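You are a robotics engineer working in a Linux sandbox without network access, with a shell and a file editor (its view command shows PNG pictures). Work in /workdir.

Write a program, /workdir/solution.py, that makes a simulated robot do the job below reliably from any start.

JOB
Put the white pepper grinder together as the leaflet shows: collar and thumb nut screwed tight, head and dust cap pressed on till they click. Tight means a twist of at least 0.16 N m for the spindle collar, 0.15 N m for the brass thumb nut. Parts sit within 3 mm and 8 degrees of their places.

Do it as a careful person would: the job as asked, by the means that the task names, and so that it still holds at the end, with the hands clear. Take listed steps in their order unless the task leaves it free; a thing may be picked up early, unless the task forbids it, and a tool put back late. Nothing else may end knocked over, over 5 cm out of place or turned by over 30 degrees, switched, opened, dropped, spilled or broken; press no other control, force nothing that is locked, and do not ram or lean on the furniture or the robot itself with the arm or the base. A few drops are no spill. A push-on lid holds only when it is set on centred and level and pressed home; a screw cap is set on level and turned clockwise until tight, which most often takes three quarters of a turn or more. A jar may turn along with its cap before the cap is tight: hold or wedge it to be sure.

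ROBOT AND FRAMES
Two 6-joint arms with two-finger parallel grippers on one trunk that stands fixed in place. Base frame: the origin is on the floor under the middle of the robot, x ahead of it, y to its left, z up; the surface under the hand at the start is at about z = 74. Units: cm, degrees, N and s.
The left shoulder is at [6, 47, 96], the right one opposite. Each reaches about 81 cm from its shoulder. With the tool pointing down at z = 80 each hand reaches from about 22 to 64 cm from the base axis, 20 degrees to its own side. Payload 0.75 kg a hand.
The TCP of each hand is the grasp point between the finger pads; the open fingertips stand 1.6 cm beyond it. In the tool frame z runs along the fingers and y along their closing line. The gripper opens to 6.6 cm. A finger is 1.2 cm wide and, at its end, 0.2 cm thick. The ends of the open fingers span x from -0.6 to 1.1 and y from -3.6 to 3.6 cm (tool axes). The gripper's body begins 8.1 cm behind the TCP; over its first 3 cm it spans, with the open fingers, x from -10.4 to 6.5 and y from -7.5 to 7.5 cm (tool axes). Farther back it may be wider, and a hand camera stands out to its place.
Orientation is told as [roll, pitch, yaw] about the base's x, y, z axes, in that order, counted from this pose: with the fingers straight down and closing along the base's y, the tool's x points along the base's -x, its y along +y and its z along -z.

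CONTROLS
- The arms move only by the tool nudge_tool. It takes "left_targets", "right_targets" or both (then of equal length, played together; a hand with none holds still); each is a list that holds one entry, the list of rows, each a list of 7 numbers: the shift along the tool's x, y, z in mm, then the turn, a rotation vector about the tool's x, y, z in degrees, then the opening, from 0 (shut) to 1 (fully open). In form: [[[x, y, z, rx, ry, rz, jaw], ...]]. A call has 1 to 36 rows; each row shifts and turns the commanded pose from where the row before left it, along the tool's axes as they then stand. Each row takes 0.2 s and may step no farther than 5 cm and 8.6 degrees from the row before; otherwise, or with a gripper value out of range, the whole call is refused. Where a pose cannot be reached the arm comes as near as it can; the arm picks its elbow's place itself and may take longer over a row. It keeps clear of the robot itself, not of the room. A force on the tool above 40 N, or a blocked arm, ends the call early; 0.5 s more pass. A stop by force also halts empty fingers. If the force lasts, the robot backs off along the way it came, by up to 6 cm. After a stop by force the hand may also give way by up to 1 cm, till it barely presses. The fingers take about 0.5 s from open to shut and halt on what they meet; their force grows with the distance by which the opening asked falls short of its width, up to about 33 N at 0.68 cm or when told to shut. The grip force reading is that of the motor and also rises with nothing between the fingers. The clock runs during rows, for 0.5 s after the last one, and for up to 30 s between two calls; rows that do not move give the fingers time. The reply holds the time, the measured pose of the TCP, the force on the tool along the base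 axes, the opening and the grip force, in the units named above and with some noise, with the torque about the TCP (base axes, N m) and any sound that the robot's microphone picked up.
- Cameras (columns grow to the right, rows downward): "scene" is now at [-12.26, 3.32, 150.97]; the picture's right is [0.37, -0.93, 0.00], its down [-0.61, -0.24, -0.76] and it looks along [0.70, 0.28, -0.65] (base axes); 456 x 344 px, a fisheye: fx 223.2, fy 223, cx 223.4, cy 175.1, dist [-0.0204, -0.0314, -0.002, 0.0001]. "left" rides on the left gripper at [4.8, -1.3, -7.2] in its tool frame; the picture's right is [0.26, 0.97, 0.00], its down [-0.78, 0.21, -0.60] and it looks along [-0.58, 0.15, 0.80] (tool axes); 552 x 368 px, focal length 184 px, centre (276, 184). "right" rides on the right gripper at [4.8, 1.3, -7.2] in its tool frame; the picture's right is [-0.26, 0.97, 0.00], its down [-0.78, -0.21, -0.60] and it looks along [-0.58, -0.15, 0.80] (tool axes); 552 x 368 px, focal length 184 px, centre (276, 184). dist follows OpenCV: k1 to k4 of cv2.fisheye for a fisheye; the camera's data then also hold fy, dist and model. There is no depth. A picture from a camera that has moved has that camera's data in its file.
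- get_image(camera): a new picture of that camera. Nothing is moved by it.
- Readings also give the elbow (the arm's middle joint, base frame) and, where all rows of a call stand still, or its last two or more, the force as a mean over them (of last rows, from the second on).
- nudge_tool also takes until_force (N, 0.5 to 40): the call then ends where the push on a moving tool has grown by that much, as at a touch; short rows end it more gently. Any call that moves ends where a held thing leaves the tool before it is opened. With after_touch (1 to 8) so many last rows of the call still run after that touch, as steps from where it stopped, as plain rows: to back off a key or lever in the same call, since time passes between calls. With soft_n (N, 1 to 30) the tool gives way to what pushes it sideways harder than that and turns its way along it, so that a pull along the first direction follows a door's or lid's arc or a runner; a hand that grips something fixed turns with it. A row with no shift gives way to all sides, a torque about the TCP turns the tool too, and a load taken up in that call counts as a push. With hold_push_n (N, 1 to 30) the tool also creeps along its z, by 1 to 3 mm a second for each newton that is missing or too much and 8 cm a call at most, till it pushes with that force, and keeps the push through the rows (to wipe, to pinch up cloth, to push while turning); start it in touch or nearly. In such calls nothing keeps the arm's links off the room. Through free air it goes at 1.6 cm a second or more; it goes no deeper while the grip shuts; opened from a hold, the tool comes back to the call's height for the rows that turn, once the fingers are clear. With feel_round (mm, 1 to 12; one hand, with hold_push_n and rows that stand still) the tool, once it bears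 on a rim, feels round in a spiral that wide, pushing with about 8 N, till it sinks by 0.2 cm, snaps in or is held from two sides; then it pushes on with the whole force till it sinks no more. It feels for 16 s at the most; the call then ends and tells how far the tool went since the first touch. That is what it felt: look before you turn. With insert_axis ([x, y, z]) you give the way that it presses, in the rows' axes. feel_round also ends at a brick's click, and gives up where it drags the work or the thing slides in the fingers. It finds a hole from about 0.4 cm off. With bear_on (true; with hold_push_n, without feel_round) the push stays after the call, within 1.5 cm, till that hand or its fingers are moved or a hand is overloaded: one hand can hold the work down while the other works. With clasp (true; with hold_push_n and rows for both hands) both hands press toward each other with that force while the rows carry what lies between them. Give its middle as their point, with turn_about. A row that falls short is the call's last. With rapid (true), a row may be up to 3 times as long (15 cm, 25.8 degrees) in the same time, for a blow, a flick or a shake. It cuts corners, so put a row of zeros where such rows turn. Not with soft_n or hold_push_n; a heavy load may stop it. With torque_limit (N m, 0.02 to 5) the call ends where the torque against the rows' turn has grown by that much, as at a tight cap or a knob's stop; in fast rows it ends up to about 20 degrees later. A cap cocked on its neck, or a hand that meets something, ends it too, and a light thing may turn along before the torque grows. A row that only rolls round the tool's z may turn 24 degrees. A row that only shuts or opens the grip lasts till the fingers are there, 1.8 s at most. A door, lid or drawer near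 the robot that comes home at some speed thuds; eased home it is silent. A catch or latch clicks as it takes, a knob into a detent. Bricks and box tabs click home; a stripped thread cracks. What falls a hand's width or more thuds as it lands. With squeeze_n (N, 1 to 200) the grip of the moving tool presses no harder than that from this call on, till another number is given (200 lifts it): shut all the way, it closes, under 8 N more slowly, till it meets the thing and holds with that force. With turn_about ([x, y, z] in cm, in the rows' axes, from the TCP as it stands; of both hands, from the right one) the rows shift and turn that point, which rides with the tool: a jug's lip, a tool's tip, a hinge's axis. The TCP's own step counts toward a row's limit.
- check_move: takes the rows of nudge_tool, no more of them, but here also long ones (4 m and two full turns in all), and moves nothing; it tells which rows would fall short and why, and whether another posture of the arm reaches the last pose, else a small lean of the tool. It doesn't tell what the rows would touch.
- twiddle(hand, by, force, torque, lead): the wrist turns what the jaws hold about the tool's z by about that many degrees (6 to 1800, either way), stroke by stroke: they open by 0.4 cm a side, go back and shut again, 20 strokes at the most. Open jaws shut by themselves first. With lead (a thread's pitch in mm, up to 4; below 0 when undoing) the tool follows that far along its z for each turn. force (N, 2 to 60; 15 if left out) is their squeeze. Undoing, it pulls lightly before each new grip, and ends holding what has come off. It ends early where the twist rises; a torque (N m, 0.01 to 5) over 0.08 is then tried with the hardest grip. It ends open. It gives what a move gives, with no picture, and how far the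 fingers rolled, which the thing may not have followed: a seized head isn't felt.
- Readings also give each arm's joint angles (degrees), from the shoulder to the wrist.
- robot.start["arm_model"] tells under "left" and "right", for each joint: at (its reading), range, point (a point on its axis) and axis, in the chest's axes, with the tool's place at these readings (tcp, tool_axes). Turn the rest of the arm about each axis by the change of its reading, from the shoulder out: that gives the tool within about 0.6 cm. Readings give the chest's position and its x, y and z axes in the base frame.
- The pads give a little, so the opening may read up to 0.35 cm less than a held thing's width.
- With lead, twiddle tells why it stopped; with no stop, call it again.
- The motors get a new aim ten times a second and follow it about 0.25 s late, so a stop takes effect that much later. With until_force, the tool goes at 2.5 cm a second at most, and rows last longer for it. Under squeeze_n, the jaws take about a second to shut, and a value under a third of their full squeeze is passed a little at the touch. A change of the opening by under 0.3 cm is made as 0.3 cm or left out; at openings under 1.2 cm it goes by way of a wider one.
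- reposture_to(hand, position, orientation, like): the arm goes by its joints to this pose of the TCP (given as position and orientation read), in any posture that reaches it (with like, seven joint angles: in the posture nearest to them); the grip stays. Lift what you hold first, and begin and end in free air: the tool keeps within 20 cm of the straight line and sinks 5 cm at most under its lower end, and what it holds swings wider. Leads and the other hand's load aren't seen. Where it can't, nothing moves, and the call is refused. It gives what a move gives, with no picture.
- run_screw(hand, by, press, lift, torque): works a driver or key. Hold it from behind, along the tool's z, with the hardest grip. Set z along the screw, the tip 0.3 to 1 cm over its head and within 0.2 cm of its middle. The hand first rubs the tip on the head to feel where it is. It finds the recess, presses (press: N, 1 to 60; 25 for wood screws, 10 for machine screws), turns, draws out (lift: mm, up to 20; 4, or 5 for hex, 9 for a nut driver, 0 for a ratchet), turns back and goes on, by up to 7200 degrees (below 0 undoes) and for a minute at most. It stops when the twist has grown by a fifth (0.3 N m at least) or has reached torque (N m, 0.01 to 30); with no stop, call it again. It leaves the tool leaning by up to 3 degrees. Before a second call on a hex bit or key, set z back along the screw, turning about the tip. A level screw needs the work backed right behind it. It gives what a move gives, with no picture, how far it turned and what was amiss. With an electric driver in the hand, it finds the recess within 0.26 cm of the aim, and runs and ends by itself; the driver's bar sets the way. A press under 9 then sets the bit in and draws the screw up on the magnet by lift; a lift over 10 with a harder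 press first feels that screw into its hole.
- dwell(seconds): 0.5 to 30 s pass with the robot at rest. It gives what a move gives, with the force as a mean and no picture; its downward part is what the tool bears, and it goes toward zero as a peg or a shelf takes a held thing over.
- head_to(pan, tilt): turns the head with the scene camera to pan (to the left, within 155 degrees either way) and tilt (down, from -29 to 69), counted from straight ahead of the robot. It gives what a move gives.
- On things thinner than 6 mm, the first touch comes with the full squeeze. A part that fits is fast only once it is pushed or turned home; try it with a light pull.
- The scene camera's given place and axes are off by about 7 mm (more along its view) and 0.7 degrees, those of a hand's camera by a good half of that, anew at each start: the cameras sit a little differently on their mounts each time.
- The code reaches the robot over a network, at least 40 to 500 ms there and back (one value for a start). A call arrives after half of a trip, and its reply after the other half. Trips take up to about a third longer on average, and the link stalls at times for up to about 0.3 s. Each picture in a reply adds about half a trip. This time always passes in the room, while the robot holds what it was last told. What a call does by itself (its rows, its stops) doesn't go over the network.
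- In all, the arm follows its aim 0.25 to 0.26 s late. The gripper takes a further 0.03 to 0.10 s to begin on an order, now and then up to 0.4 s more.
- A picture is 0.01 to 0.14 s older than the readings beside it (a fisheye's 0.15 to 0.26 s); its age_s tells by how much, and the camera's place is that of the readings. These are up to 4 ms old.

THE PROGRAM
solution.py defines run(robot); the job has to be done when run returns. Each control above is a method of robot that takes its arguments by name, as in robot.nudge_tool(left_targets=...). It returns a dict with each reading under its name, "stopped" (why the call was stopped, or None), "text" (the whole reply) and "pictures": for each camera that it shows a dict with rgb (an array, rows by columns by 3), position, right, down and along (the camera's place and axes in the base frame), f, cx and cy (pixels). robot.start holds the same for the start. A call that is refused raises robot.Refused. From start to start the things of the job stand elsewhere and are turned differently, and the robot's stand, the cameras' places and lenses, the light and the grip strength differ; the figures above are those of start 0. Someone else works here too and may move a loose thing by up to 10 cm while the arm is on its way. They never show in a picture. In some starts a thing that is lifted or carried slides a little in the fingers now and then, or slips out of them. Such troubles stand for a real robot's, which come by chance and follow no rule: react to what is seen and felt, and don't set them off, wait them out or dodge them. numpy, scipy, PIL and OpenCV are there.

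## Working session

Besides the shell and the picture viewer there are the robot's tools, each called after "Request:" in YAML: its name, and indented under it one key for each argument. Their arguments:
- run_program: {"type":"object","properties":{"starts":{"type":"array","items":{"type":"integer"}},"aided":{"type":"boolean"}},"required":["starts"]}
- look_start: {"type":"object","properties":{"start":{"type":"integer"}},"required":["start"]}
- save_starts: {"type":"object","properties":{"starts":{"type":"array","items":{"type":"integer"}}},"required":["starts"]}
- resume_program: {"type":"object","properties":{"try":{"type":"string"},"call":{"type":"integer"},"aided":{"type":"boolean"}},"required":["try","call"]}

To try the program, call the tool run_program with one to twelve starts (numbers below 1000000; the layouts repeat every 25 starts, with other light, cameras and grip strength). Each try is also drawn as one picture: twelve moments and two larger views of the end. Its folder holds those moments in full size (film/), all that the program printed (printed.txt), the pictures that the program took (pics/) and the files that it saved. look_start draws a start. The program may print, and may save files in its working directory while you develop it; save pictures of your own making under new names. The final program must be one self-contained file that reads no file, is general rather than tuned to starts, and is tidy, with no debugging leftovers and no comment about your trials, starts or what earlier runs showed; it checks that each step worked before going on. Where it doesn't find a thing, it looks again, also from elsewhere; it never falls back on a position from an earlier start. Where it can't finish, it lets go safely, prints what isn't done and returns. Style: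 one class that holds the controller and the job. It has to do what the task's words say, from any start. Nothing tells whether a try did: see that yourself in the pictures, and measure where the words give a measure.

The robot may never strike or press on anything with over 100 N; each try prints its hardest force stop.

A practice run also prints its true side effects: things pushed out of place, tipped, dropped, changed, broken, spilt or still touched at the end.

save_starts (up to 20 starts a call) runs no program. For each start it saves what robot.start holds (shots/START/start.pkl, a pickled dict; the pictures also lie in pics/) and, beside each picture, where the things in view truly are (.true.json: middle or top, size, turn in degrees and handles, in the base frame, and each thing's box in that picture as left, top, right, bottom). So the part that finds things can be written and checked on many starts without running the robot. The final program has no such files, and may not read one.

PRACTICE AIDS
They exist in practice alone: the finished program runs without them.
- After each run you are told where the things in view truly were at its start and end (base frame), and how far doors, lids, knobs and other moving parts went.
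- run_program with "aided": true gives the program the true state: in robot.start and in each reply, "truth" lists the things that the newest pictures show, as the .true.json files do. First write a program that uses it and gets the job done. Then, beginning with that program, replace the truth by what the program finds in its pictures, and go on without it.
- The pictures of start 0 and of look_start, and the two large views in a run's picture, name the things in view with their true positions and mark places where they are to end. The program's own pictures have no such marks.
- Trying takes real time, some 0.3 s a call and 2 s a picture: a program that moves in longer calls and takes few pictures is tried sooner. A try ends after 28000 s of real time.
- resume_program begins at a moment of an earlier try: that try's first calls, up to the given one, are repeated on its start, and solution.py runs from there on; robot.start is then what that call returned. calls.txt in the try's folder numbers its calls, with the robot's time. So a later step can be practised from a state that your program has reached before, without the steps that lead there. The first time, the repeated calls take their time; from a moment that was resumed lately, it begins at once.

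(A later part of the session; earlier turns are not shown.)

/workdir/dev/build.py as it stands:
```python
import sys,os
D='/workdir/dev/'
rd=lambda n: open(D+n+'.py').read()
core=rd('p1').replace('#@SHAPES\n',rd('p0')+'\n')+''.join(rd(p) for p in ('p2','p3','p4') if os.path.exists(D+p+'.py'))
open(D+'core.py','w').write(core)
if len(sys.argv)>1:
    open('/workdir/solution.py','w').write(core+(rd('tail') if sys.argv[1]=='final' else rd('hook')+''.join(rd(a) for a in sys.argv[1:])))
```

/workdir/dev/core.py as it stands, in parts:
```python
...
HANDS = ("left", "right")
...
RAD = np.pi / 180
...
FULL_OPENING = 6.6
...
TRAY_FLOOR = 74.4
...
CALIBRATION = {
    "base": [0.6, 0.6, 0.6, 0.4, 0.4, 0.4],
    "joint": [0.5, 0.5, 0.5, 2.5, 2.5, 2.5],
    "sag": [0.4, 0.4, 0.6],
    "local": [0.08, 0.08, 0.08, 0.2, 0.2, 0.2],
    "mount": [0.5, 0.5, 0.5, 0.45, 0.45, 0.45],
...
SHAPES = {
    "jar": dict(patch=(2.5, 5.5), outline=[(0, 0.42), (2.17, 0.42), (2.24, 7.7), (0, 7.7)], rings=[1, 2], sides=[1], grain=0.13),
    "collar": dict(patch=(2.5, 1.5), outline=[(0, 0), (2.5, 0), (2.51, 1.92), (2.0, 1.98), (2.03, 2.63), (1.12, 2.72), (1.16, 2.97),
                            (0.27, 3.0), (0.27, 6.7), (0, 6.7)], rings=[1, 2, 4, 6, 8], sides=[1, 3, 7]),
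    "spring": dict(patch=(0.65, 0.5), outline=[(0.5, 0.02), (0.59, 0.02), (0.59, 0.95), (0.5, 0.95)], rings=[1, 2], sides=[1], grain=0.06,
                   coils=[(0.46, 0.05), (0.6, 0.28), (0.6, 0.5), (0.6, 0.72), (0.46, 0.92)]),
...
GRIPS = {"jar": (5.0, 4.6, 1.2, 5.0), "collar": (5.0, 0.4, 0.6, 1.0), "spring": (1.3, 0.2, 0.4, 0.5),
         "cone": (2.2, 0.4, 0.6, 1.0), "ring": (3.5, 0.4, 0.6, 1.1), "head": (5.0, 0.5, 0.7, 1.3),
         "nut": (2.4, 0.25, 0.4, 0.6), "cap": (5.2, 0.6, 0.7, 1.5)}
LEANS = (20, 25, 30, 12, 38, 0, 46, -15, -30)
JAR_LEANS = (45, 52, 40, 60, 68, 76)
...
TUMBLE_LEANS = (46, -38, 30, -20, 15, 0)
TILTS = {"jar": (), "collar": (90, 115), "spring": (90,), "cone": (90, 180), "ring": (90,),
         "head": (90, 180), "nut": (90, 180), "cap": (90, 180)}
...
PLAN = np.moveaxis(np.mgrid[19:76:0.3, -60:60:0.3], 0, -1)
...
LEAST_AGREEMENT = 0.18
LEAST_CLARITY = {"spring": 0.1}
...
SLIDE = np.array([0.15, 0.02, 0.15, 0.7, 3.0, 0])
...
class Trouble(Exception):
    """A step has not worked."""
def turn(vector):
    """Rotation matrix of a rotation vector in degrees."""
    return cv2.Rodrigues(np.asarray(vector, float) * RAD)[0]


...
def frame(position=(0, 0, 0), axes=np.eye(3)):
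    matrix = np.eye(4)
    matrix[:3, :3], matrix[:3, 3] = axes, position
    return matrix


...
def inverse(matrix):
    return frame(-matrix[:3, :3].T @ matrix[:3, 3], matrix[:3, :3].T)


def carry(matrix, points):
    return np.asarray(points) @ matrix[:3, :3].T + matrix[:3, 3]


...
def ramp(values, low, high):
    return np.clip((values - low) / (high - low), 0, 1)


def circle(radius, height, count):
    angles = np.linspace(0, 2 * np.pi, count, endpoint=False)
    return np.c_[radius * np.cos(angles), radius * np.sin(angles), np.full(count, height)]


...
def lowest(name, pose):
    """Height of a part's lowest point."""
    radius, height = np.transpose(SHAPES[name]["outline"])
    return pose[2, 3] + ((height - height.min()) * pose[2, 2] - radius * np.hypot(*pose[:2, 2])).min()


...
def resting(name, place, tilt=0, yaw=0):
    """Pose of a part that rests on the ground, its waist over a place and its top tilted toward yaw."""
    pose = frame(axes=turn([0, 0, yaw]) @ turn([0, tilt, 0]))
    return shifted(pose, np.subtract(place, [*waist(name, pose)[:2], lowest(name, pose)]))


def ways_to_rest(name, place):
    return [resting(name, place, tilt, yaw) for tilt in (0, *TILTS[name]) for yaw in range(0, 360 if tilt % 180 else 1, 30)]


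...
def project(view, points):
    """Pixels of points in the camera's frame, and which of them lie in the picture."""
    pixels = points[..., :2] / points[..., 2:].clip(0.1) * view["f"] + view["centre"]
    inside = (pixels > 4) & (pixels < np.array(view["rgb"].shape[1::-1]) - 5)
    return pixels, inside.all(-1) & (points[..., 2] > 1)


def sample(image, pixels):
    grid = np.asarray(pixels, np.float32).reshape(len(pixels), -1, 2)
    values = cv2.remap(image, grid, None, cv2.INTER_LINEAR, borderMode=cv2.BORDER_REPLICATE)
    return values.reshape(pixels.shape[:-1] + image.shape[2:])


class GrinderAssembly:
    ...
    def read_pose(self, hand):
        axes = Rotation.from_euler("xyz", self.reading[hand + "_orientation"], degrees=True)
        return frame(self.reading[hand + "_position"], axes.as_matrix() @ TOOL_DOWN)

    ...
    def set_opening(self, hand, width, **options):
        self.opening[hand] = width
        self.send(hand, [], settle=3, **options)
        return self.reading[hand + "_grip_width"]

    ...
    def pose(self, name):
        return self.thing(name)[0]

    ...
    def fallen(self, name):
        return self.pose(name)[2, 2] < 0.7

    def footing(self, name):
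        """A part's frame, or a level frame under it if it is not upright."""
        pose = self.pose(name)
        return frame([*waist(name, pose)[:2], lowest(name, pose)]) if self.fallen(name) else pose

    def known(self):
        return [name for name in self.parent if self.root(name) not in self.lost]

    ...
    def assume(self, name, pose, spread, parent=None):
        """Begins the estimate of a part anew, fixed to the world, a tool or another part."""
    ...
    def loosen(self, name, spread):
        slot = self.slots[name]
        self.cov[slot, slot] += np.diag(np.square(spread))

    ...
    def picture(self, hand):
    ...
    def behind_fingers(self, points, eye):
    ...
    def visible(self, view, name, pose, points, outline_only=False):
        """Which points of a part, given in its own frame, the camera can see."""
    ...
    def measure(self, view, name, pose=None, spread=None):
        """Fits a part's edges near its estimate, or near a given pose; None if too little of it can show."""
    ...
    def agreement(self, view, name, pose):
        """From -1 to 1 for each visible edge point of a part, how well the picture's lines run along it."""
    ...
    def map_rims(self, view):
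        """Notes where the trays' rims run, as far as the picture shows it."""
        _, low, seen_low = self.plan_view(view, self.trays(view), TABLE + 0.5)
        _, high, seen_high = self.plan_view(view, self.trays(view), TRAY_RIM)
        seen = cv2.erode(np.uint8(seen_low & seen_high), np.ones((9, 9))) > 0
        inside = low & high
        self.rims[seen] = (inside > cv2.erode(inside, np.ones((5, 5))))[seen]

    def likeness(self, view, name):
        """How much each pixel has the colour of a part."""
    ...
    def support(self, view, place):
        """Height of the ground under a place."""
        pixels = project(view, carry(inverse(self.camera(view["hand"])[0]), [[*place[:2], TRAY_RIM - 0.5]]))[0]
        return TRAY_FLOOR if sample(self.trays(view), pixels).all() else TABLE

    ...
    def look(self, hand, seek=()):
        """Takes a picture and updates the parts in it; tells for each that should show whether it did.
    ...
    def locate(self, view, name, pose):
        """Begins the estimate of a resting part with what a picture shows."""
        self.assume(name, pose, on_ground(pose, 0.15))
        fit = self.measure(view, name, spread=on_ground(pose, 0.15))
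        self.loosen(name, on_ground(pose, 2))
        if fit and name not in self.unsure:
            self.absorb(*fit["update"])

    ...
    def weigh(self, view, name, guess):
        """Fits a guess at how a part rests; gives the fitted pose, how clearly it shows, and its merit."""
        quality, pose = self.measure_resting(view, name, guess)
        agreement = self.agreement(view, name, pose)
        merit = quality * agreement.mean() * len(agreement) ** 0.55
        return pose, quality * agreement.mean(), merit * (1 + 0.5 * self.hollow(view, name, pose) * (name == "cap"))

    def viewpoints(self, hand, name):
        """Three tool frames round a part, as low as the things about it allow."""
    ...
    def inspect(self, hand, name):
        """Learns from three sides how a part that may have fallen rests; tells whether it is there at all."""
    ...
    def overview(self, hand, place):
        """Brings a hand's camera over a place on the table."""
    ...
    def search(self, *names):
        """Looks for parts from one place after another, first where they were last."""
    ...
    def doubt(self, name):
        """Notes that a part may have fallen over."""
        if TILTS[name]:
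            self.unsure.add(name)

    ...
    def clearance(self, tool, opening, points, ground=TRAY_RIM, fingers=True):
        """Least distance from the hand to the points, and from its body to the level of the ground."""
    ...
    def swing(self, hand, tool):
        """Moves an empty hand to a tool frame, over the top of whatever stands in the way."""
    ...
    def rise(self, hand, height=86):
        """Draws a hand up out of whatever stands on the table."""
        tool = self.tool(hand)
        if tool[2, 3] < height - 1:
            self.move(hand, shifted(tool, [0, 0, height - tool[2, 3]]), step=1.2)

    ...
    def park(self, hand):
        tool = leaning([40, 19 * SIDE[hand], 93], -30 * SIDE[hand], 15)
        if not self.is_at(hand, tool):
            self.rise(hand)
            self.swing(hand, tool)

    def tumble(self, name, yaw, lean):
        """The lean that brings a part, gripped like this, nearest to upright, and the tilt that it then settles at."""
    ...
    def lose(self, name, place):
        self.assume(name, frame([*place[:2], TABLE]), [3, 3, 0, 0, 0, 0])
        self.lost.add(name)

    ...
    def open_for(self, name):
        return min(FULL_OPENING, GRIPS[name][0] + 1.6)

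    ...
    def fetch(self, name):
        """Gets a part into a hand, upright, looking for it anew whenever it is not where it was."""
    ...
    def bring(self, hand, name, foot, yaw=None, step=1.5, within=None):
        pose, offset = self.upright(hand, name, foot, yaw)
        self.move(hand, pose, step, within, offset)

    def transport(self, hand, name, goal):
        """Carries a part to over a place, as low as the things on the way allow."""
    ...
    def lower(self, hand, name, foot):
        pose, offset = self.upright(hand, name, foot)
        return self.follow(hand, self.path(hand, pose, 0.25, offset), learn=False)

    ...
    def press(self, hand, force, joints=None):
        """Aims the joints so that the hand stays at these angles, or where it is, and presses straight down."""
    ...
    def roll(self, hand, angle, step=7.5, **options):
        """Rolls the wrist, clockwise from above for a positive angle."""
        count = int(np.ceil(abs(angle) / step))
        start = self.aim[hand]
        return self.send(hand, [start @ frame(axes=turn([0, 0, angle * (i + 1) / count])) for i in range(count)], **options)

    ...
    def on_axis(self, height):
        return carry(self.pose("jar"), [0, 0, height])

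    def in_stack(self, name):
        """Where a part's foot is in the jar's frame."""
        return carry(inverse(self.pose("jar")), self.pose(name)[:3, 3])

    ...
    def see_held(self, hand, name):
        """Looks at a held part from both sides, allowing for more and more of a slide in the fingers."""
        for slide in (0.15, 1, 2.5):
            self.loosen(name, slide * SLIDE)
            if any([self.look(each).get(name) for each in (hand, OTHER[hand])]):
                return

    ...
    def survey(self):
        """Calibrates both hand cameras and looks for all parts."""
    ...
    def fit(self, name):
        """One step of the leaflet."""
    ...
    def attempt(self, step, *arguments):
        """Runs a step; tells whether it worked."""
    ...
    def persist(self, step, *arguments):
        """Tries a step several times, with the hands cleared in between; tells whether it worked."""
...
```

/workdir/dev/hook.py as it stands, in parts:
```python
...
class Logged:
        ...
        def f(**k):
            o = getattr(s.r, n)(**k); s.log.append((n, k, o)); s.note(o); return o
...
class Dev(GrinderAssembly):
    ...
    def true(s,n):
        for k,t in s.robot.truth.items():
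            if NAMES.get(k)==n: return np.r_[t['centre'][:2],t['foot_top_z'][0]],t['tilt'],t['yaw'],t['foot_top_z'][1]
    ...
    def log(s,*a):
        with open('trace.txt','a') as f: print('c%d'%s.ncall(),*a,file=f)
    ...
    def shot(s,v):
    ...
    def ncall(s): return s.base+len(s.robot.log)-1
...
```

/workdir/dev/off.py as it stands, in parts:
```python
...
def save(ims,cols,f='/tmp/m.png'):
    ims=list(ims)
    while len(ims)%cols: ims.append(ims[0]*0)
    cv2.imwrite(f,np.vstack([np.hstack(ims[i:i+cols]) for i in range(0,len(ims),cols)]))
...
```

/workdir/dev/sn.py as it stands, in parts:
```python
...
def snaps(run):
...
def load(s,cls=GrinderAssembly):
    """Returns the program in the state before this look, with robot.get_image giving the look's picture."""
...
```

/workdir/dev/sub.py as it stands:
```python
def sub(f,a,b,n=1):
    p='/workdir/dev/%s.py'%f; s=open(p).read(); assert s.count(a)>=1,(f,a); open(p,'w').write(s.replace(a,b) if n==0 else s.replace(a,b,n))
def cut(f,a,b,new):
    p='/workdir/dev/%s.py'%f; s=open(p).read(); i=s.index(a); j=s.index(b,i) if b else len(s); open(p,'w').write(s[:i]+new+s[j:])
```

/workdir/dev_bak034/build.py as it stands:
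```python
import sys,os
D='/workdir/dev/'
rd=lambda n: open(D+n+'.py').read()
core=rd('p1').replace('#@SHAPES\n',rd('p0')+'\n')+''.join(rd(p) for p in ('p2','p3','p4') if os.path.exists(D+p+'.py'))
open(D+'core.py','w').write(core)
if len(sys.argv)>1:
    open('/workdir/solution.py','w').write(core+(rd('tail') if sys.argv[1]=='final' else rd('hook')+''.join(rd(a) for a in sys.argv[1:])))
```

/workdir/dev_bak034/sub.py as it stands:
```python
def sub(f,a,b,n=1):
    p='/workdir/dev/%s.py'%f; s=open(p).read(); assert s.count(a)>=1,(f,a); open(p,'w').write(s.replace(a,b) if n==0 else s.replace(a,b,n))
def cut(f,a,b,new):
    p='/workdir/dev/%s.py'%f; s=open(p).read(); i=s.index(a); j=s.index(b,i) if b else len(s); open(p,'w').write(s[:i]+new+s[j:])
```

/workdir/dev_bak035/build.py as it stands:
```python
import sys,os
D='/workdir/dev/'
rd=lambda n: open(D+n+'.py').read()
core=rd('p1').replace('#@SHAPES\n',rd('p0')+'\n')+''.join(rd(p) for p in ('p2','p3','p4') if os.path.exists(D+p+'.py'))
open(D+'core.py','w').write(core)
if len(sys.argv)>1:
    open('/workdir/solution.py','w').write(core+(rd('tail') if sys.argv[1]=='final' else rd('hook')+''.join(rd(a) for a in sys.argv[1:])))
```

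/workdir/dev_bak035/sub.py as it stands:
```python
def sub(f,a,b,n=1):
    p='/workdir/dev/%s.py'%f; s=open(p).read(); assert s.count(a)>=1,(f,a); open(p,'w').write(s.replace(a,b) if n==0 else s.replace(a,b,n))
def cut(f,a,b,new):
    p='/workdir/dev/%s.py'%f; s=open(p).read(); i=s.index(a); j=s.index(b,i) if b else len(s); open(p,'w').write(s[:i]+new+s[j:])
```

```bash
cd /workdir && cat > /tmp/e1.py <<'EOF'
from sub import sub,cut
# 1
sub('p1','''        self.lens, self.camera_bias = {}, {}
''','''        self.lens = {}
''')
sub('p1','''            self.camera_bias[hand] = (start["pictures"][hand]["position"]
                                      - (self.read_pose(hand) @ self.lens[hand])[:3, 3])
''','')
cut('p2','''        axes = Rotation.from_matrix(np.transpose([shot["right"]''','''        for each in HANDS:
            self.age(each)''','')
# 2
sub('p1','''def waist(name, pose):''','''def faces(name):
    """Points on a part's faces, in its own frame."""
    outline = np.array(SHAPES[name]["outline"], float)
    pairs = [(a, b) for a, b in zip(outline, np.roll(outline, -1, 0)) if a[0] + b[0] > 0.6]
    rings = [a + share * (b - a) for a, b in pairs for share in (0.25, 0.75)]
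    return np.vstack([circle(radius, height, int(6 + 6 * radius)) for radius, height in rings])


def waist(name, pose):''')
cut('p2','''    def colour_match(''','''    def support(''','''    def values_at(self, view, image, name, pose, points):
        """An image's values at those points, given in a part's frame, that the camera can see."""
        points = carry(pose, points[self.visible(view, name, pose, points)])
        pixels = project(view, carry(inverse(self.camera(view["hand"])[0]), points))[0]
        return sample(image, pixels) if len(pixels) else np.zeros(0)

    def colour_match(self, view, name, pose, likeness):
        """By how much a part's surface has more of its colour than the ground around it, if both show."""
        camera = self.camera(view["hand"])[0]
        middle = carry(pose, [0, 0, np.max(SHAPES[name]["outline"], axis=0)[1] / 2])
        around = middle * [1, 1, 0] + circle(SHAPES[name]["patch"][0] + 0.9, TRAY_FLOOR, 24)
        everything = np.vstack([carry(pose, faces(name))[::4], around])
        free = project(view, carry(inverse(camera), everything))[1] & ~self.behind_fingers(everything, camera[:3, 3])
        inside = self.values_at(view, likeness, name, pose, faces(name))
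        outside = self.values_at(view, likeness, name, pose, carry(inverse(pose), around))
        if min(len(inside), len(outside)) < 6:
            return 0
        return (inside.mean() - np.sqrt(np.mean(outside ** 2))) * ramp(free.mean(), 0.6, 0.95)

''')
sub('p3','''        blurry = name == "jar" or (name == "spring" and self.parent[name] == view["hand"])
        if not blurry and self.agreement(view, name, fit["pose"]).mean() < LEAST_AGREEMENT:
            return False
''','''        if not self.looks_like(view, name, fit["pose"]):
            return False
''')
sub('p3','''    def accept(self''','''    def looks_like(self, view, name, pose):
        """Whether the picture has a part's lines at this pose, or for the clear jar the colour of its corns."""
        if name == "jar":
            corns = self.values_at(view, self.likeness(view, name), name, pose, faces(name))
            return len(corns) < 25 or corns.mean() > LEAST_CORNS
        too_near = name == "spring" and self.parent[name] == view["hand"]
        return too_near or self.agreement(view, name, pose).mean() > LEAST_AGREEMENT

    def accept(self''')
sub('p0','LEAST_AGREEMENT = 0.18\n','LEAST_AGREEMENT = 0.18\nLEAST_CORNS = 0.18\n')
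# 3
sub('p3','''            room = min(room, self.clearance(tool, 0, own, ground, fingers=False) + 0.5)
''','''            room = min(room, self.clearance(tool, GRIPS[name][0], obstacles, ground),
                       self.clearance(tool, 0, own, ground, fingers=False) + 0.5)
''')
sub('p3','''        return abs(self.reading[hand + "_grip_width"] - GRIPS[name][0] + 0.2) < 0.45''',
'''        return -0.65 < self.reading[hand + "_grip_width"] - GRIPS[name][0] < 0.03''')
# 4
sub('p4','''        self.lower(hand, name, self.on_axis(height - 0.15))
        if self.in_stack(name)[2] > height + 0.35:
            self.lower(hand, name, self.on_axis(height - 0.35))
            self.see_held(hand, name)
        return self.in_stack(name)[2] < height + 0.4
''','''        highest = height + (0.22 if name == "nut" else 0.4)
        self.lower(hand, name, self.on_axis(height - 0.15))
        if self.in_stack(name)[2] > highest - 0.05:
            self.lower(hand, name, self.on_axis(height - 0.35))
            self.see_held(hand, name)
        return self.in_stack(name)[2] < highest
''')
# 5, 6
cut('p3','''    def inspect(self''','''    def overview(''','''    def inspect(self, hand, name):
        """Learns from three sides how a part that may have fallen rests; tells whether it is there at all."""
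        place = self.footing(name)[:3, 3]
        self.decoys.append(place[:2])
        guesses = ways_to_rest(name, place)
        merits, clearness = np.zeros(len(guesses)), np.zeros(len(guesses))
        self.opening[hand] = FULL_OPENING
        for tool in self.viewpoints(hand, name):
            self.swing(hand, tool)
            view = self.picture(hand)
            self.map_rims(view)
            poses, clarity, merit = zip(*(self.weigh(view, name, guess) for guess in guesses))
            merits, clearness = merits + merit, clearness + np.divide(clarity, 3)
        if clearness[merits.argmax()] < LEAST_CLARITY.get(name, 0.14):
            return False
        self.decoys.pop()
        self.unsure.discard(name)
        self.locate(view, name, poses[merits.argmax()])
        return True

''')
sub('p0','LEAST_CLARITY = {"spring": 0.1}','LEAST_CLARITY = {"spring": 0.08}')
sub('p0','np.mgrid[19:76:0.3','np.mgrid[21:76:0.3')
# 7
sub('p3','''be the part upright or not."""
        self.search(name)
''','''be the part upright or not."""
        if self.reading["time"] > PATIENCE:
            raise Trouble("the job has taken too long")
        self.search(name)
''')
sub('p0','LEAST_TWIST = 0.17\n','LEAST_TWIST = 0.17\nPATIENCE = 3600\n')
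# 8
sub('p2','''    def age(self, hand):''','''    def distrust(self):
        """Allows for a false sighting having spoilt the calibration, and drops the parts that were only glimpsed."""
        for hand in HANDS:
            for key in ("base", "joint", "sag"):
                self.loosen((hand, key), np.multiply(CALIBRATION[key], 0.25))
        self.lost |= self.unsure

    def age(self, hand):''')
sub('p4','''                self.attempt(self.clear_hand, hand)
        return False''','''                self.attempt(self.clear_hand, hand)
            self.distrust()
        return False''')
EOF
PYTHONPATH=$PYTHONPATH:/workdir/dev python /tmp/e1.py && python dev/build.py full && grep -n "c3[4-9][0-9] " runs/035_start204/trace.txt | head -40
```

```text
182:c344 inspect left cone False views 3 tilt 90 yaw 4 [31.09  8.51 75.1 ] clar [ 0. -0.  0.] merits [0. 0. 0. 0. 0. 0. 0. 0. 0. 0. 0. 0. 0. 0.] TRUE (array([39.3, -3.5, 73.6]), 90, 10.0, 76.4)
183:c347 spot cone 0.16 [ 19.08 -13.75  75.1 ] (array([39.3, -3.5, 73.6]), 90)
184:c347 look left v90 collar 0.48/0/0.49 !spring 0.49/0/0.00 jar 0.40/1/0.00 cone 0.53/1/0.00
185:c347 grip ('right', 'cone') [359.39 -38.  ]
186:c348 DETOUR right inspect
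187:c350 EVENT nudge_tool ['right_targets'] ["right hand out of reach, approached as far as the arm can: row 6 (row 6: the arm would meet the robot's body; short by 1.1 cm and 0.0 degrees)"] [-6.9, 4.5, -0.3] [-1.5, 1.0, 6.2]
188:c352 EVENT nudge_tool ['right_targets'] ["right hand out of reach, approached as far as the arm can: row 1 (row 1: the arm would meet the robot's body; short by 0.8 cm and 0.0 degrees)"] [-5.2, 4.3, 0.4] [0.1, 0.9, 4.5]
189:c354 EVENT nudge_tool ['right_targets'] ["right hand out of reach, approached as far as the arm can: row 1 (row 1: the arm would meet the robot's body; short by 0.6 cm and 0.0 degrees)"] [-5.7, 3.6, -0.2] [-0.5, 0.8, 4.3]
190:c355 TROUBLE in fit ('cone',)
191:c359 === FIT cone
192:c359 grip ('right', 'cone') [359.39 -38.  ]
193:c362 look left v91 collar 0.51/0/0.33 !spring 0.67/1/-0.24 jar 0.37/1/0.00
194:c362 grip ('right', 'cone') [359.39 -38.  ]
195:c364 DETOUR right inspect
196:c367 EVENT nudge_tool ['right_targets'] ["right hand out of reach, approached as far as the arm can: row 6 (row 6: the arm would meet the robot's body; short by 1.0 cm and 0.0 degrees)"] [2.8, -2.6, -4.9] [0.5, 2.5, 5.8]
197:c369 EVENT nudge_tool ['right_targets'] ["right hand out of reach, approached as far as the arm can: row 1 (row 1: the arm would meet the robot's body; short by 1.0 cm and 0.0 degrees)"] [1.6, -2.8, -4.9] [1.3, 1.0, 5.2]
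198:c370 EVENT nudge_tool ['right_targets'] ["right hand out of reach, approached as far as the arm can: row 1 (row 1: the arm would meet the robot's body; short by 0.6 cm and 0.0 degrees)"] [2.6, -3.3, -4.6] [0.8, 0.7, 5.4]
199:c370 TROUBLE in fit ('cone',)
200:c374 === FIT cone
201:c374 grip ('right', 'cone') [359.39 -38.  ]
202:c377 look left v92 collar 0.54/1/0.34 !spring 0.72/1/-0.28 jar 0.44/0/0.00
203:c377 grip ('right', 'cone') [359.39 -38.  ]
204:c379 DETOUR right inspect
205:c382 EVENT nudge_tool ['right_targets'] ["right hand out of reach, approached as far as the arm can: row 6 (row 6: the arm would meet the robot's body; short by 1.0 cm and 0.0 degrees)"] [2.9, -4.2, -3.9] [0.4, 2.6, 6.0]
206:c384 EVENT nudge_tool ['right_targets'] ["right hand out of reach, approached as far as the arm can: row 1 (row 1: the arm would meet the robot's body; short by 1.1 cm and 0.0 degrees)"] [3.9, -3.6, -3.6] [-1.5, -0.8, 3.7]
207:c386 EVENT nudge_tool ['right_targets'] ["right hand out of reach, approached as far as the arm can: row 1 (row 1: the arm would meet the robot's body; short by 0.8 cm and 0.0 degrees)"] [3.4, -4.3, -4.1] [0.3, 0.8, 4.1]
208:c386 TROUBLE in fit ('cone',)
```

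```bash
cd /workdir && cat > /tmp/e2.py <<'EOF'
from sub import sub,cut
cut('p1','def ways_to_rest(','def yaw_and_lean','''def tilt_and_yaw(pose):
    """Undoes the turn in resting()."""
    return np.arccos(pose[2, 2].clip(-1, 1)) / RAD, np.arctan2(pose[1, 2], pose[0, 2]) / RAD


def level(pose):
    return abs(pose[2, 2]) > 0.98


def lying(pose):
    return abs(pose[2, 2]) < 0.5


def on_ground(pose, slack):
    """Spread of a pose that stands, lies or is propped up, and may be shifted and turned like that."""
    if level(pose):
        return [slack, slack, 0.02, 0.1, 0.1, 0]
    if lying(pose):
        return [0.05, slack, slack, 25 * slack, 2, 0]
    return [slack, slack, slack / 2, 14 * slack, 14 * slack, 0]


''')
cut('p2','''    def measure_resting(''','''    def agreement(''','''    def ways_to_rest(self, name, place):
        """Poses in which a part can rest at a place: on the ground, or propped up by a rim that runs there."""
        radius, tilts = SHAPES[name]["patch"][0], [0, *TILTS[name]]
        if radius > 1 and self.rims[np.linalg.norm(PLAN - place[:2], axis=2) < radius + 0.4].any():
            slant = np.arcsin(0.7 / radius) / RAD
            tilts += [slant, 180 - slant] if 180 in tilts else [slant]
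        return [resting(name, place, tilt, yaw) for tilt in tilts for yaw in range(0, 360 if tilt % 180 else 1, 30)]

    def measure_resting(self, view, name, guess):
        """Fits a part that rests on the ground as in a guess; gives the fit's quality and pose."""
        fit = self.measure(view, name, guess, on_ground(guess, 0.2 + 0.2 * SHAPES[name]["patch"][0]))
        if not fit:
            return 0, guess
        tilt, yaw = tilt_and_yaw(fit["pose"])
        if level(guess) or lying(guess) or level(fit["pose"]):
            tilt = tilt_and_yaw(guess)[0]
        place = [*waist(name, fit["pose"])[:2], lowest(name, guess)]
        return fit["quality"], resting(name, place, tilt, yaw)

''')
sub('p2','guesses = ways_to_rest(name, [*place','guesses = self.ways_to_rest(name, [*place')
sub('p3','guesses = ways_to_rest(name, place)','guesses = self.ways_to_rest(name, place)')
cut('p3','''        if lying(pose):
            yaws =''','''    def choose_grip''','''        if not level(pose):
            yaws = tilt_and_yaw(pose)[1] + np.array([0, 180])
        for yaw in yaws:
            swing = abs((yaw - heading + 180) % 360 - 180)
            if self.fallen(name):
                for rank, lean in enumerate(TUMBLE_LEANS):
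                    yield swing / 60 + 0.2 * rank + self.tumble(name, yaw, lean)[1] / 45, swing, yaw, lean
            else:
                for rank, lean in enumerate(JAR_LEANS if name == "jar" else LEANS):
                    yield swing / 60 + 0.2 * rank, swing, yaw, lean - tilt_toward(pose, yaw)

''')
sub('p3','''        ahead, _, up = turn([0, 0, -yaw]) @ self.pose(name)[:3, 2]
        for goal''','''        tilt = tilt_toward(self.pose(name), yaw)
        for goal''')
sub('p3','(np.arctan2(ahead, up) / RAD - side * goal + 180)','(tilt - side * goal + 180)')
sub('p1','def level(pose):','''def tilt_toward(pose, yaw):
    ahead, _, up = turn([0, 0, -yaw]) @ pose[:3, 2]
    return np.arctan2(ahead, up) / RAD


def level(pose):''')
sub('hook','k=len(ways_to_rest(n,[0,0,0]))','k=s.k')
sub('hook','if not len(s.ws)%len(ways_to_rest(n,[0,0,0]))','if not len(s.ws)%s.k')
sub('hook','s.ws=[]; o=super().inspect(h,n)','s.ws=[]; s.k=len(s.ways_to_rest(n,s.footing(n)[:3,3])); o=super().inspect(h,n)')
EOF
PYTHONPATH=$PYTHONPATH:/workdir/dev python /tmp/e2.py && python dev/build.py full && grep -n "lying(" dev/core.py; cat dev/x31.py; grep -n "spot collar\|inspect" runs/035_start209/trace.txt | head -8 | cut -c1-260
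```

```text
219:def lying(pose):
227:    if lying(pose):
782:        if level(guess) or lying(guess) or level(fit["pose"]):
class X(Dev):
    forced=None
    def choose_grip(s,h,n):
        return (s.heading(h,s.pose(n)[:3,3]) if abs(s.pose(n)[2,2])>.7 else s.yaw, s.forced) if s.forced is not None else super().choose_grip(h,n)
    def lose(s,n,place):
        P=s.pose(n); t=np.arccos(P[2,2])/RAD; t=min((0,180)+TILTS[n],key=lambda a:abs(a-t)); yaw=np.arctan2(P[1,2],P[0,2])/RAD
        tr=s.true(n); s.log('released',n,'tilt %.0f'%(np.arccos(P[2,2])/RAD),tr)
        s.assume(n,resting(n,[*place[:2],TABLE],t,yaw),[.25,.25,.02,.1,.1,0] if t in(0,180) else [.1,.25,.25,4,4,0])
    def discover(s,v,n): return super().discover(v,n) if n not in s.known() else True
    def look(s,h,seek=()):
        f=super().look(h,seek); return {**f,**{n:True for n in f if n in s.parent and s.fallen(n)}}
    def gallery(s,h,n):
        s.tag=n; p=waist(n,s.pose(n)); s.opening[h]=FULL_OPENING
        for sw,lean,up in ((0,20,6),(-70,8,6),(70,8,6),(160,0,8),(-160,0,8),(0,20,10)):
            T=leaning(p+[0,0,up+1],s.heading(h,p)+sw,lean)
            if abs(sw)>100: s.swing(h,leaning(p+[0,0,up+1],s.heading(h,p)+sw/2,lean)); s.roll(h,-sw/2,step=20)
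            else: s.swing(h,T)
            s.look(h)
        s.overview(h,p); s.look(h); s.overview(h,p+[6,6*SIDE[h],0]); s.look(h)
        s.log('state',n,'tilt %.0f'%(np.arccos(s.pose(n)[2,2])/RAD),waist(n,s.pose(n)),s.true(n)); s.tag=None
    def flip(s,h,n,spot):
        s.forced=46; ok=s.take(h,n); s.forced=None; assert ok
        s.transport(h,n,spot); s.yaw=yaw_and_lean(s.tool(h))[0]
        s.move(h,leaning(spot+[0,0,SHAPES[n]['patch'][0]+2.4],s.yaw,-38),offset=frame(carry(inverse(s.tool(h)),waist(n,s.pose(n)))))
        s.touch_down(h,n); s.lose(n,waist(n,s.pose(n))); s.set_opening(h,s.open_for(n)); s.move(h,shifted(s.tool(h),[0,0,9]),step=.8)
    def demo(s,n):
        s.log('=== DEMO',n); home=s.pose(n)[:3,3]; h=s.fetch(n); spot=s.free_spot(h,n)
        s.put_down(h,n,spot); s.gallery(h,n)
        s.flip(h,n,spot); s.gallery(h,n)
        if n not in('collar','spring'): s.flip(h,n,spot); s.gallery(h,n)
        for i in range(3):
            if not s.fallen(n): break
            assert s.take(h,n); s.put_down(h,n,spot)
            if s.fallen(n) and i==0: s.gallery(h,n)
        s.fetch(n); s.transport(h,n,home); s.bring(h,n,home+[0,0,.1],step=.4); s.assume(n,frame(home),[.3,.3,.02,.1,.1,0]); s.set_opening(h,s.open_for(n)); s.rise(h)
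        s.note('%s:%s'%(n,s.true(n)[1]))
def run(robot):
    r = Logged(robot); g = X(r)
    try:
        g.survey(); g.place_jar()
        for n in ('cone','ring','nut','cap','head','spring','collar'):
            try: g.demo(n)
            except (Trouble,AssertionError) as e:
                print(n,'failed',repr(e),g.ncall()); g.forced=None
                for h in HANDS:
                    if g.held(h): g.lose(g.held(h),g.pose(g.held(h))[:3,3])
                    g.attempt(g.clear_hand,h)
    finally:
        r.log=[(n,k,{a:b for a,b in o.items() if a!='pictures'} if i>40 else o) for i,(n,k,o) in enumerate(r.log)]; r.save()
        print(*getattr(g,'notes',[]))
3:c9 spot collar 0.48 [50.8  32.15 74.4 ] (array([51.1, 32.6, 74.4]), 0)
52:c67 spot collar 0.47 [50.6  32.65 74.4 ] (array([51.1, 32.6, 74.4]), 0)
65:c91 spot collar 0.33 [46.56 28.01 77.49] (array([48.9, 28.9, 74.3]), 22)
70:c102 inspect left collar False views 3 tilt 115 yaw 11 [47.45 28.19 77.06] clar [0.18 0.07 0.1 ] merits [2.8 2.  2.3 2.6 1.4 1.9 2.8 2.2 1.2 1.5 2.4 2.6 3.2 4.4 3.7 3.  2.2 1.2 1.8 1.4 1.5 2.5 2.7 4.1 5.1] TRUE (array([48.9, 28.9, 74.3]), 22, 58.0, 82.6)
71:c105 spot collar 0.00 False (array([48.9, 28.9, 74.3]), 22)
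73:c107 spot collar 0.00 False (array([48.9, 28.9, 74.3]), 22)
75:c110 spot collar 0.10 [ 73.98 -13.83  76.51] (array([48.9, 28.9, 74.3]), 22)
77:c113 spot collar 0.00 False (array([48.9, 28.9, 74.3]), 22)
```

```bash
cd /workdir && cat > /tmp/e3.py <<'EOF'
from sub import sub,cut
sub('p3','''        if not level(pose):
            yaws =''','''        if not level(pose) and not self.parent[name]:
            yaws =''')
EOF
PYTHONPATH=$PYTHONPATH:/workdir/dev python /tmp/e3.py && cat > dev/x36.py <<'EOF'
import zlib
class X(Dev):
    """Drops parts on the rim on purpose."""
    def demo(s,n):
        s.log('=== DEMO',n); s.home.setdefault(n,s.pose(n)[:3,3]); home=s.home[n]; h=s.fetch(n)
        cells=PLAN[s.rims]; others=np.array([s.pose(o)[:2,3] for o in s.known() if o!=n])
        ok=(np.linalg.norm(cells-home[:2],axis=1)<15)&(np.linalg.norm(cells[:,None]-others,axis=2).min(1)>6.5)&(cells[:,0]<58)
        c=cells[ok][s.rng.integers(ok.sum())]+s.rng.normal(0,.45*SHAPES[n]['patch'][0],2)
        s.transport(h,n,np.r_[c,74]); s.bring(h,n,np.r_[c,76.2],step=.6)
        at=s.pose(n)[:3,3]; s.lose(n,at); s.doubt(n); s.set_opening(h,s.open_for(n)); s.rise(h,88); s.park(h)
        c0=s.ncall(); s.first=None; s.want=n
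        ok=s.persist(s.fetch,n)
        print(n,'rest',s.first,'ok' if ok else 'FAILED',c0,s.ncall()-c0)
        if not ok: raise AssertionError
        h=s.parent[n]; s.transport(h,n,home); s.loosen(n,SLIDE); s.look(h); s.bring(h,n,home+[0,0,.1],step=.4); s.press(h,0); s.assume(n,frame(home),[.3,.3,.02,.1,.1,0]); s.set_opening(h,s.open_for(n)); s.rise(h); s.missed.discard(n)
    def inspect(s,h,n):
        o=super().inspect(h,n); t=s.true(n)
        if s.first is None and t: s.first='z%.1f t%d est%s t%d'%(t[0][2],t[1],o,tilt_and_yaw(s.pose(n))[0])
        return o
def run(robot):
    r = Logged(robot); g = X(r); g.home={}; g.first=None
    g.rng=np.random.default_rng(zlib.crc32(np.asarray(r.start['pictures']['left']['rgb']).tobytes()))
    try:
        g.survey(); g.persist(g.place_jar)
        for n in ['nut','nut',*g.rng.choice(['cone','ring','cap','head','collar','spring'],3,replace=False),'nut']:
            if g.ncall()>520: break
            try: g.demo(str(n))
            except (Trouble,AssertionError,ValueError) as e:
                print(n,'failed',repr(e),g.ncall())
                for h in HANDS: g.attempt(g.clear_hand,h); g.attempt(g.let_go,h)
    finally:
        r.log=[(n,k,{a:b for a,b in o.items() if a!='pictures'} if i>40 else o) for i,(n,k,o) in enumerate(r.log)]; r.save()
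PATIENCE=1500
EOF
python dev/build.py x36 && python -c "import solution" && cat dev/off.py | head -40
```

```text
import sys,pickle,time,os; sys.path.insert(0,'/workdir/dev'); os.system('python /workdir/dev/build.py')
from core import *
np.set_printoptions(precision=2, suppress=True, linewidth=200)
NAMES={'spindle collar':'collar','ring burr':'ring','cone burr':'cone','coil spring':'spring','grinder head':'head','brass thumb nut':'nut','dust cap':'cap','white pepper jar':'jar'}
class Fake:
    def get_image(s,camera): return s.next
def replay(run):
    L=pickle.load(open(run+'/log.pkl','rb')); f=Fake(); f.start=L[0][2]; g=GrinderAssembly(f); T={}
    for n,k,o in L:
        for t in o.get('truth') or []:
            if t['name'] in NAMES: T.setdefault(NAMES[t['name']],np.r_[t['centre'][:2],t['foot_top_z'][0]])
    def gen():
        for n,k,o in L[1:]:
            if n=='get_image':
                f.next=o
                if k['camera']!='scene': yield g.picture(k['camera'])
            elif 'left_position' in o:
                g.reading=o
                for h in HANDS: g.joints[h]=g.read_joints(h,g.read_pose(h))
    return g,T,gen()
def draw(g,v,sc=2,names=None):
    im=cv2.resize(np.clip(v['rgb'],0,255).astype('u1')[...,::-1],None,fx=sc,fy=sc,interpolation=cv2.INTER_CUBIC)
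    for n in names or g.parent:
        X,_=g.edges(v,n,g.pose(n))
        if len(X):
            for u in (project(v,carry(g.relation(v['hand'],n)[0],X))[0]+.5)*sc: im[int(u[1]),int(u[0])]=(0,255,255)
    return im[::-1,::-1].copy()
def save(ims,cols,f='/tmp/m.png'):
    ims=list(ims)
    while len(ims)%cols: ims.append(ims[0]*0)
    cv2.imwrite(f,np.vstack([np.hstack(ims[i:i+cols]) for i in range(0,len(ims),cols)]))
def scatter(sets,title='',w=400,h=300):
    im=np.full((h,w,3),255,'u1'); A=np.vstack(sets); lo,hi=A.min(0),A.max(0)+1e-6
    for s,c in zip(sets,[(255,0,0),(0,160,0),(0,0,255),(0,0,0),(200,0,200)]*5):
        for p in (s-lo)/(hi-lo): cv2.circle(im,(int(10+p[0]*(w-20)),int(h-10-p[1]*(h-40))),2,c,-1)
    cv2.putText(im,'%s x %.2f..%.2f y %.2f..%.2f'%(title,lo[0],hi[0],lo[1],hi[1]),(5,15),0,.45,(0,0,0),1); cv2.rectangle(im,(0,0),(w-1,h-1),(0,0,0)); return im
```

```bash
cd /workdir && cat > /tmp/t1.py <<'EOF'
from sn import *
import collections
C=collections.Counter()
for run in ['035_start201','034_start177']:
    for s in snaps(run):
        if s['by']=='inspect' or s['v']%2: continue
        g=load(s); f=g.look(s['hand'],s['seek'] if s['v']<10 else ())
        for n in f:
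            if n in s['found'] and bool(f[n])!=bool(s['found'][n]): print(run,s['v'],s['by'],n,s['found'][n],f[n])
            C[n]+=1
print(C)
for s in snaps('035_start209'):
    if s['by']=='inspect':
        g=load(s); v=g.picture(s['hand']); g.rims[:]=False; g.map_rims(v); t=true(s,'collar')
        place=np.r_[t['centre'][:2],74.]; G=g.ways_to_rest('collar',place); R=[g.weigh(v,'collar',q) for q in G]; b=np.argmax([r[2] for r in R])
        print(s['v'],len(G),b,np.round(tilt_and_yaw(R[b][0])),R[b][1],waist('collar',R[b][0]),t['centre'],t['tilt'])
        if s['v']>22: break
EOF
time PYTHONPATH=$PYTHONPATH:/workdir/dev python /tmp/t1.py
```

```text
035_start201 14 sees_stack jar True False
034_start177 2 search cap False True
034_start177 14 take spring False True
034_start177 16 take spring False True
034_start177 146 set_on cap True False
034_start177 166 push_home jar False True
Counter({'collar': 124, 'jar': 79, 'head': 62, 'ring': 40, 'cone': 38, 'spring': 30, 'cap': 29, 'nut': 22})
23 37 28 [22. 66.] 0.21020081163023735 [48.12 28.16 75.87] [48.9, 28.9, 78.4] 22
real	1m52.234s
user	2m31.903s
sys	0m5.911s
```

Request:
run_program:
  starts: [225,226,227,228,229,230]
  aided: true

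```text
start 225: the program ran to its end; ended at 1575 s after 515 calls; force stops 0; side effects: none; picture: runs/036_start225/film.png
truly, at the start (base frame, cm): white pepper jar middle [47.6, -5.7, 78.8], turned 24.0 degrees; cone burr middle [61.8, 24.7, 75.2], turned 74.0 degrees; ring burr middle [59.4, 16.5, 75.5], turned 74.0 degrees; spindle collar middle [51.8, 18.7, 77.7], turned 74.0 degrees; grinder head middle [54.3, -23.6, 76.2], turned 105.0 degrees; brass thumb nut middle [60.3, -30.8, 75.1], turned 105.0 degrees; dust cap middle [62.5, -21.4, 75.9], turned 105.0 degrees; purple tray middle [59.2, -26.4, 74.7], turned -75.0 degrees
truly, at the end (base frame, cm): white pepper jar middle [33.7, -0.1, 78.8], turned 39.0 degrees; coil spring middle [54.1, 26.9, 74.9], turned 74.0 degrees; cone burr middle [61.8, 24.7, 75.2], turned 74.0 degrees; ring burr middle [59.4, 16.5, 75.5], turned 74.0 degrees; spindle collar middle [51.8, 18.7, 77.7], turned 74.0 degrees; grinder head middle [55.1, -21.0, 76.2], turned 105.0 degrees; brass thumb nut middle [56.2, -33.1, 75.1], turned 36.0 degrees; dust cap middle [63.3, -18.7, 75.9], turned 105.0 degrees; teal tray middle [56.7, 21.4, 74.7], turned -106.0 degrees; purple tray middle [60.0, -23.4, 74.7], turned -76.0 degrees
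nut rest z74.0 t180 estTrue t179 ok 57 77
the nut cannot be picked up
  at c313
the nut cannot be picked up
  at c475
the job has taken too long
  at c482
the job has taken too long
  at c486
the job has taken too long
  at c490
nut rest z74.4 t180 estTrue t179 FAILED 159 335
nut failed AssertionError() 494
ring failed Trouble('the job has taken too long') 498
cone failed Trouble('the job has taken too long') 502
spring failed Trouble('the job has taken too long') 506
nut failed Trouble('the job has taken too long') 511

start 226: the program ran to its end; ended at 1522 s after 541 calls; force stops 0; side effects: none; picture: runs/036_start226/film.png
truly, at the start (base frame, cm): white pepper jar middle [52.8, 5.4, 78.8], turned -92.0 degrees; coil spring middle [52.2, 25.5, 74.9], turned 89.0 degrees; cone burr middle [60.2, 25.3, 75.2], turned 89.0 degrees; ring burr middle [60.0, 16.8, 75.5], turned 89.0 degrees; spindle collar middle [52.0, 17.0, 77.7], turned 89.0 degrees; grinder head middle [51.6, -21.2, 76.2], turned 89.0 degrees; brass thumb nut middle [55.4, -29.8, 75.1], turned 89.0 degrees; dust cap middle [60.1, -21.4, 75.9], turned 89.0 degrees; teal tray middle [56.1, 20.9, 74.7], turned -91.0 degrees; purple tray middle [55.5, -25.3, 74.7], turned -91.0 degrees
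truly, at the end (base frame, cm): white pepper jar middle [33.6, -0.6, 78.8], turned -111.0 degrees; cone burr middle [60.3, 25.2, 75.2], turned -89.0 degrees; spindle collar middle [51.4, 17.1, 77.7], turned -175.0 degrees; grinder head middle [52.0, -21.2, 76.2], turned 88.0 degrees; brass thumb nut middle [56.2, -33.4, 75.5], turned -1.0 degrees; dust cap middle [56.1, -26.4, 75.9], turned 102.0 degrees; teal tray middle [56.1, 20.9, 74.7], turned -91.0 degrees; purple tray middle [55.9, -25.3, 74.7], turned -92.0 degrees
nut rest z74.4 t0 estTrue t0 ok 59 22
the nut has slipped out of the hand
  at c137
nut rest z73.9 t90 estTrue t89 ok 111 50
the left hand does not get to [48. 15. 77.]
  at c236
ring rest z74.4 t0 estTrue t0 ok 183 71
collar rest z73.6 t25 estFalse t24 ok 276 88
cone rest z74.4 t180 estTrue t179 ok 392 56
nut failed Trouble('the job has taken too long') 536

start 227: the program ran to its end; ended at 1199 s after 448 calls; force stops 0; side effects: none; picture: runs/036_start227/film.png
truly, at the start (base frame, cm): white pepper jar middle [53.7, 13.4, 78.8], turned 86.0 degrees; cone burr middle [63.2, 36.8, 75.2], turned 62.0 degrees; ring burr middle [59.2, 29.2, 75.5], turned 62.0 degrees; spindle collar middle [52.2, 33.0, 77.7], turned 62.0 degrees; grinder head middle [51.8, -10.0, 76.2], turned 81.0 degrees; brass thumb nut middle [54.4, -19.0, 75.1], turned 81.0 degrees; dust cap middle [60.2, -11.4, 75.9], turned 81.0 degrees; purple tray middle [55.1, -14.6, 74.7], turned -99.0 degrees; teal tray middle [57.6, 34.6, 74.7], turned -118.0 degrees
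truly, at the end (base frame, cm): white pepper jar middle [33.8, -0.3, 78.8], turned 60.0 degrees; coil spring middle [56.1, 40.5, 74.9], turned 62.0 degrees; cone burr middle [63.2, 36.8, 75.2], turned 62.0 degrees; ring burr middle [59.5, 29.1, 75.5], turned -25.0 degrees; spindle collar middle [52.2, 32.9, 77.7], turned -165.0 degrees; grinder head middle [52.0, -9.9, 76.2], turned 95.0 degrees; brass thumb nut middle [54.2, -19.1, 75.1], turned -173.0 degrees; dust cap middle [59.6, -12.0, 75.9], turned 81.0 degrees; purple tray middle [54.5, -15.2, 74.7], turned -99.0 degrees; teal tray middle [57.6, 34.6, 74.7], turned -118.0 degrees; leaflet middle [83.0, 8.5, 87.3], turned -90.0 degrees
nut failed Trouble('the right hand cannot reach [57. -4. 80.]') 59
nut rest z74.4 t180 estTrue t179 ok 98 80
collar rest z74.1 t17 estTrue t17 ok 202 18
head rest z75.4 t0 estTrue t14 ok 243 56
ring rest z74.3 t27 estTrue t26 ok 322 20
nut rest z74.0 t180 estTrue t179 ok 365 76

start 228: the program ran to its end; ended at 1595 s after 546 calls; force stops 0; side effects: none; picture: runs/036_start228/film.png
truly, at the start (base frame, cm): white pepper jar middle [50.1, 9.2, 78.8], turned 85.0 degrees; cone burr middle [61.9, 36.1, 75.2], turned 72.0 degrees; ring burr middle [59.3, 28.0, 75.5], turned 72.0 degrees; spindle collar middle [51.7, 30.4, 77.7], turned 72.0 degrees; grinder head middle [50.5, -12.4, 76.2], turned 88.0 degrees; brass thumb nut middle [54.1, -21.0, 75.1], turned 88.0 degrees; dust cap middle [58.9, -12.7, 75.9], turned 88.0 degrees; purple tray middle [54.3, -16.5, 74.7], turned -92.0 degrees; teal tray middle [56.7, 33.0, 74.7], turned -108.0 degrees
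truly, at the end (base frame, cm): white pepper jar middle [33.4, -0.5, 78.8], turned 65.0 degrees; coil spring middle [54.3, 38.5, 74.9], turned 72.0 degrees; ring burr middle [59.3, 28.0, 75.5], turned 72.0 degrees; spindle collar middle [44.3, 25.8, 78.1], turned 94.0 degrees; grinder head middle [50.5, -12.4, 76.2], turned 88.0 degrees; dust cap middle [58.9, -12.7, 75.9], turned 88.0 degrees; purple tray middle [54.3, -16.5, 74.7], turned -92.0 degrees; teal tray middle [56.7, 33.0, 74.7], turned -108.0 degrees; leaflet middle [81.1, 8.7, 87.3], turned -90.0 degrees
the right hand cannot reach [ 33. -19.  77.]
  at c82
the right hand cannot reach [ 33. -19.  77.]
  at c86
the right hand cannot reach [ 33. -19.  77.]
  at c90
the right hand cannot reach [ 33. -19.  77.]
  at c94
the right hand cannot reach [ 33. -19.  77.]
  at c98
nut rest z73.5 t90 estTrue t90 FAILED 64 37
nut failed AssertionError() 101
the right hand cannot reach [ 33. -19.  77.]
  at c105
nut failed Trouble('the right hand cannot reach [ 33. -19.  77.]') 106
the right hand cannot reach [ 33. -19.  77.]
  at c110
the job has taken too long
  at c512
the job has taken too long
  at c516
the job has taken too long
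  at c519
the job has taken too long
  at c522
the job has taken too long
  at c525
collar rest z73.6 t25 estFalse t24 FAILED 127 401
collar failed AssertionError() 528

start 229: the program ran to its end; ended at 1587 s after 459 calls; force stops 0; side effects: none; picture: runs/036_start229/film.png
truly, at the start (base frame, cm): white pepper jar middle [54.6, -4.8, 78.8], turned 180.0 degrees; coil spring middle [51.2, 23.6, 74.9], turned 92.0 degrees; cone burr middle [59.2, 23.9, 75.2], turned 92.0 degrees; ring burr middle [59.5, 15.4, 75.5], turned 92.0 degrees; spindle collar middle [51.5, 15.1, 77.7], turned 92.0 degrees; grinder head middle [50.0, -25.4, 76.2], turned 101.0 degrees; brass thumb nut middle [55.5, -33.1, 75.1], turned 101.0 degrees; dust cap middle [58.4, -23.9, 75.9], turned 101.0 degrees; purple tray middle [54.7, -28.6, 74.7], turned -79.0 degrees
truly, at the end (base frame, cm): white pepper jar middle [33.4, 0.7, 78.8], turned -162.0 degrees; cone burr middle [55.8, 11.1, 75.4], turned 146.0 degrees; ring burr middle [59.5, 15.5, 75.5], turned 53.0 degrees; spindle collar middle [51.6, 15.3, 77.7], turned 32.0 degrees; grinder head middle [50.0, -25.4, 76.2], turned 101.0 degrees; dust cap middle [58.4, -23.9, 75.9], turned 101.0 degrees; teal tray middle [55.4, 19.2, 74.7], turned -88.0 degrees; purple tray middle [54.7, -28.6, 74.7], turned -79.0 degrees; leaflet middle [79.1, -14.2, 87.3], turned -91.0 degrees
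the right hand cannot reach [ 33. -19.  79.]
  at c77
the right hand cannot reach [ 33. -19.  79.]
  at c81
the right hand cannot reach [ 33. -19.  79.]
  at c85
the right hand cannot reach [ 33. -19.  79.]
  at c89
the right hand cannot reach [ 33. -19.  79.]
  at c93
nut rest z73.9 t90 estTrue t92 FAILED 58 38
nut failed AssertionError() 96
the right hand cannot reach [ 33. -19.  79.]
  at c100
nut failed Trouble('the right hand cannot reach [ 33. -19.  79.]') 101
the right hand cannot reach [ 33. -19.  79.]
  at c105
collar rest z73.7 t20 estTrue t20 ok 120 19
ring rest z74.3 t23 estTrue t23 ok 161 18
the cone cannot be picked up
  at c270
the cone cannot be picked up
  at c338
the cone cannot be picked up
  at c406
the job has taken too long
  at c429
the job has taken too long
  at c434
cone rest z73.8 t73 estTrue t86 FAILED 201 236
cone failed AssertionError() 437
nut failed Trouble('the job has taken too long') 455

start 230: the program ran to its end; ended at 1547 s after 434 calls; force stops 0; side effects: none; picture: runs/036_start230/film.png
truly, at the start (base frame, cm): white pepper jar middle [48.8, 2.8, 78.8], turned 168.0 degrees; cone burr middle [60.2, 28.9, 75.2], turned 89.0 degrees; ring burr middle [60.1, 20.4, 75.5], turned 89.0 degrees; spindle collar middle [52.1, 20.5, 77.7], turned 89.0 degrees; grinder head middle [52.2, -23.0, 76.2], turned 103.0 degrees; brass thumb nut middle [57.9, -30.4, 75.1], turned 103.0 degrees; dust cap middle [60.4, -21.1, 75.9], turned 103.0 degrees
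truly, at the end (base frame, cm): white pepper jar middle [33.1, -0.9, 78.8], turned 151.0 degrees; coil spring middle [57.5, 40.4, 74.6], turned -44.0 degrees; cone burr middle [60.2, 28.9, 75.2], turned 89.0 degrees; ring burr middle [60.1, 20.4, 75.5], turned 89.0 degrees; spindle collar middle [52.1, 20.5, 77.7], turned 89.0 degrees; grinder head middle [52.2, -23.0, 76.2], turned 103.0 degrees; brass thumb nut middle [32.5, -19.1, 74.7], turned -156.0 degrees; dust cap middle [60.5, -21.1, 75.9], turned 103.0 degrees; teal tray middle [56.1, 24.4, 74.7], turned -91.0 degrees; purple tray middle [57.0, -26.0, 74.7], turned -77.0 degrees
nut rest z73.5 t90 estTrue t90 ok 73 49
the right hand cannot reach [ 33. -19.  77.]
  at c165
the right hand cannot reach [ 33. -19.  77.]
  at c169
the right hand cannot reach [ 33. -19.  77.]
  at c173
the right hand cannot reach [ 33. -19.  77.]
  at c177
the right hand cannot reach [ 33. -19.  77.]
  at c181
nut rest z73.9 t90 estTrue t91 FAILED 146 38
nut failed AssertionError() 184
the right hand cannot reach [ 33. -19.  77.]
  at c188
cap failed Trouble('the cap cannot be picked up') 280
the spring cannot be picked up
  at c396
the job has taken too long
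  at c405
the job has taken too long
  at c410
the job has taken too long
  at c414
the job has taken too long
  at c418
spring rest z73.8 t90 estTrue t88 FAILED 315 107
spring failed AssertionError() 422
ring failed Trouble('the job has taken too long') 426
nut failed Trouble('the job has taken too long') 430
```

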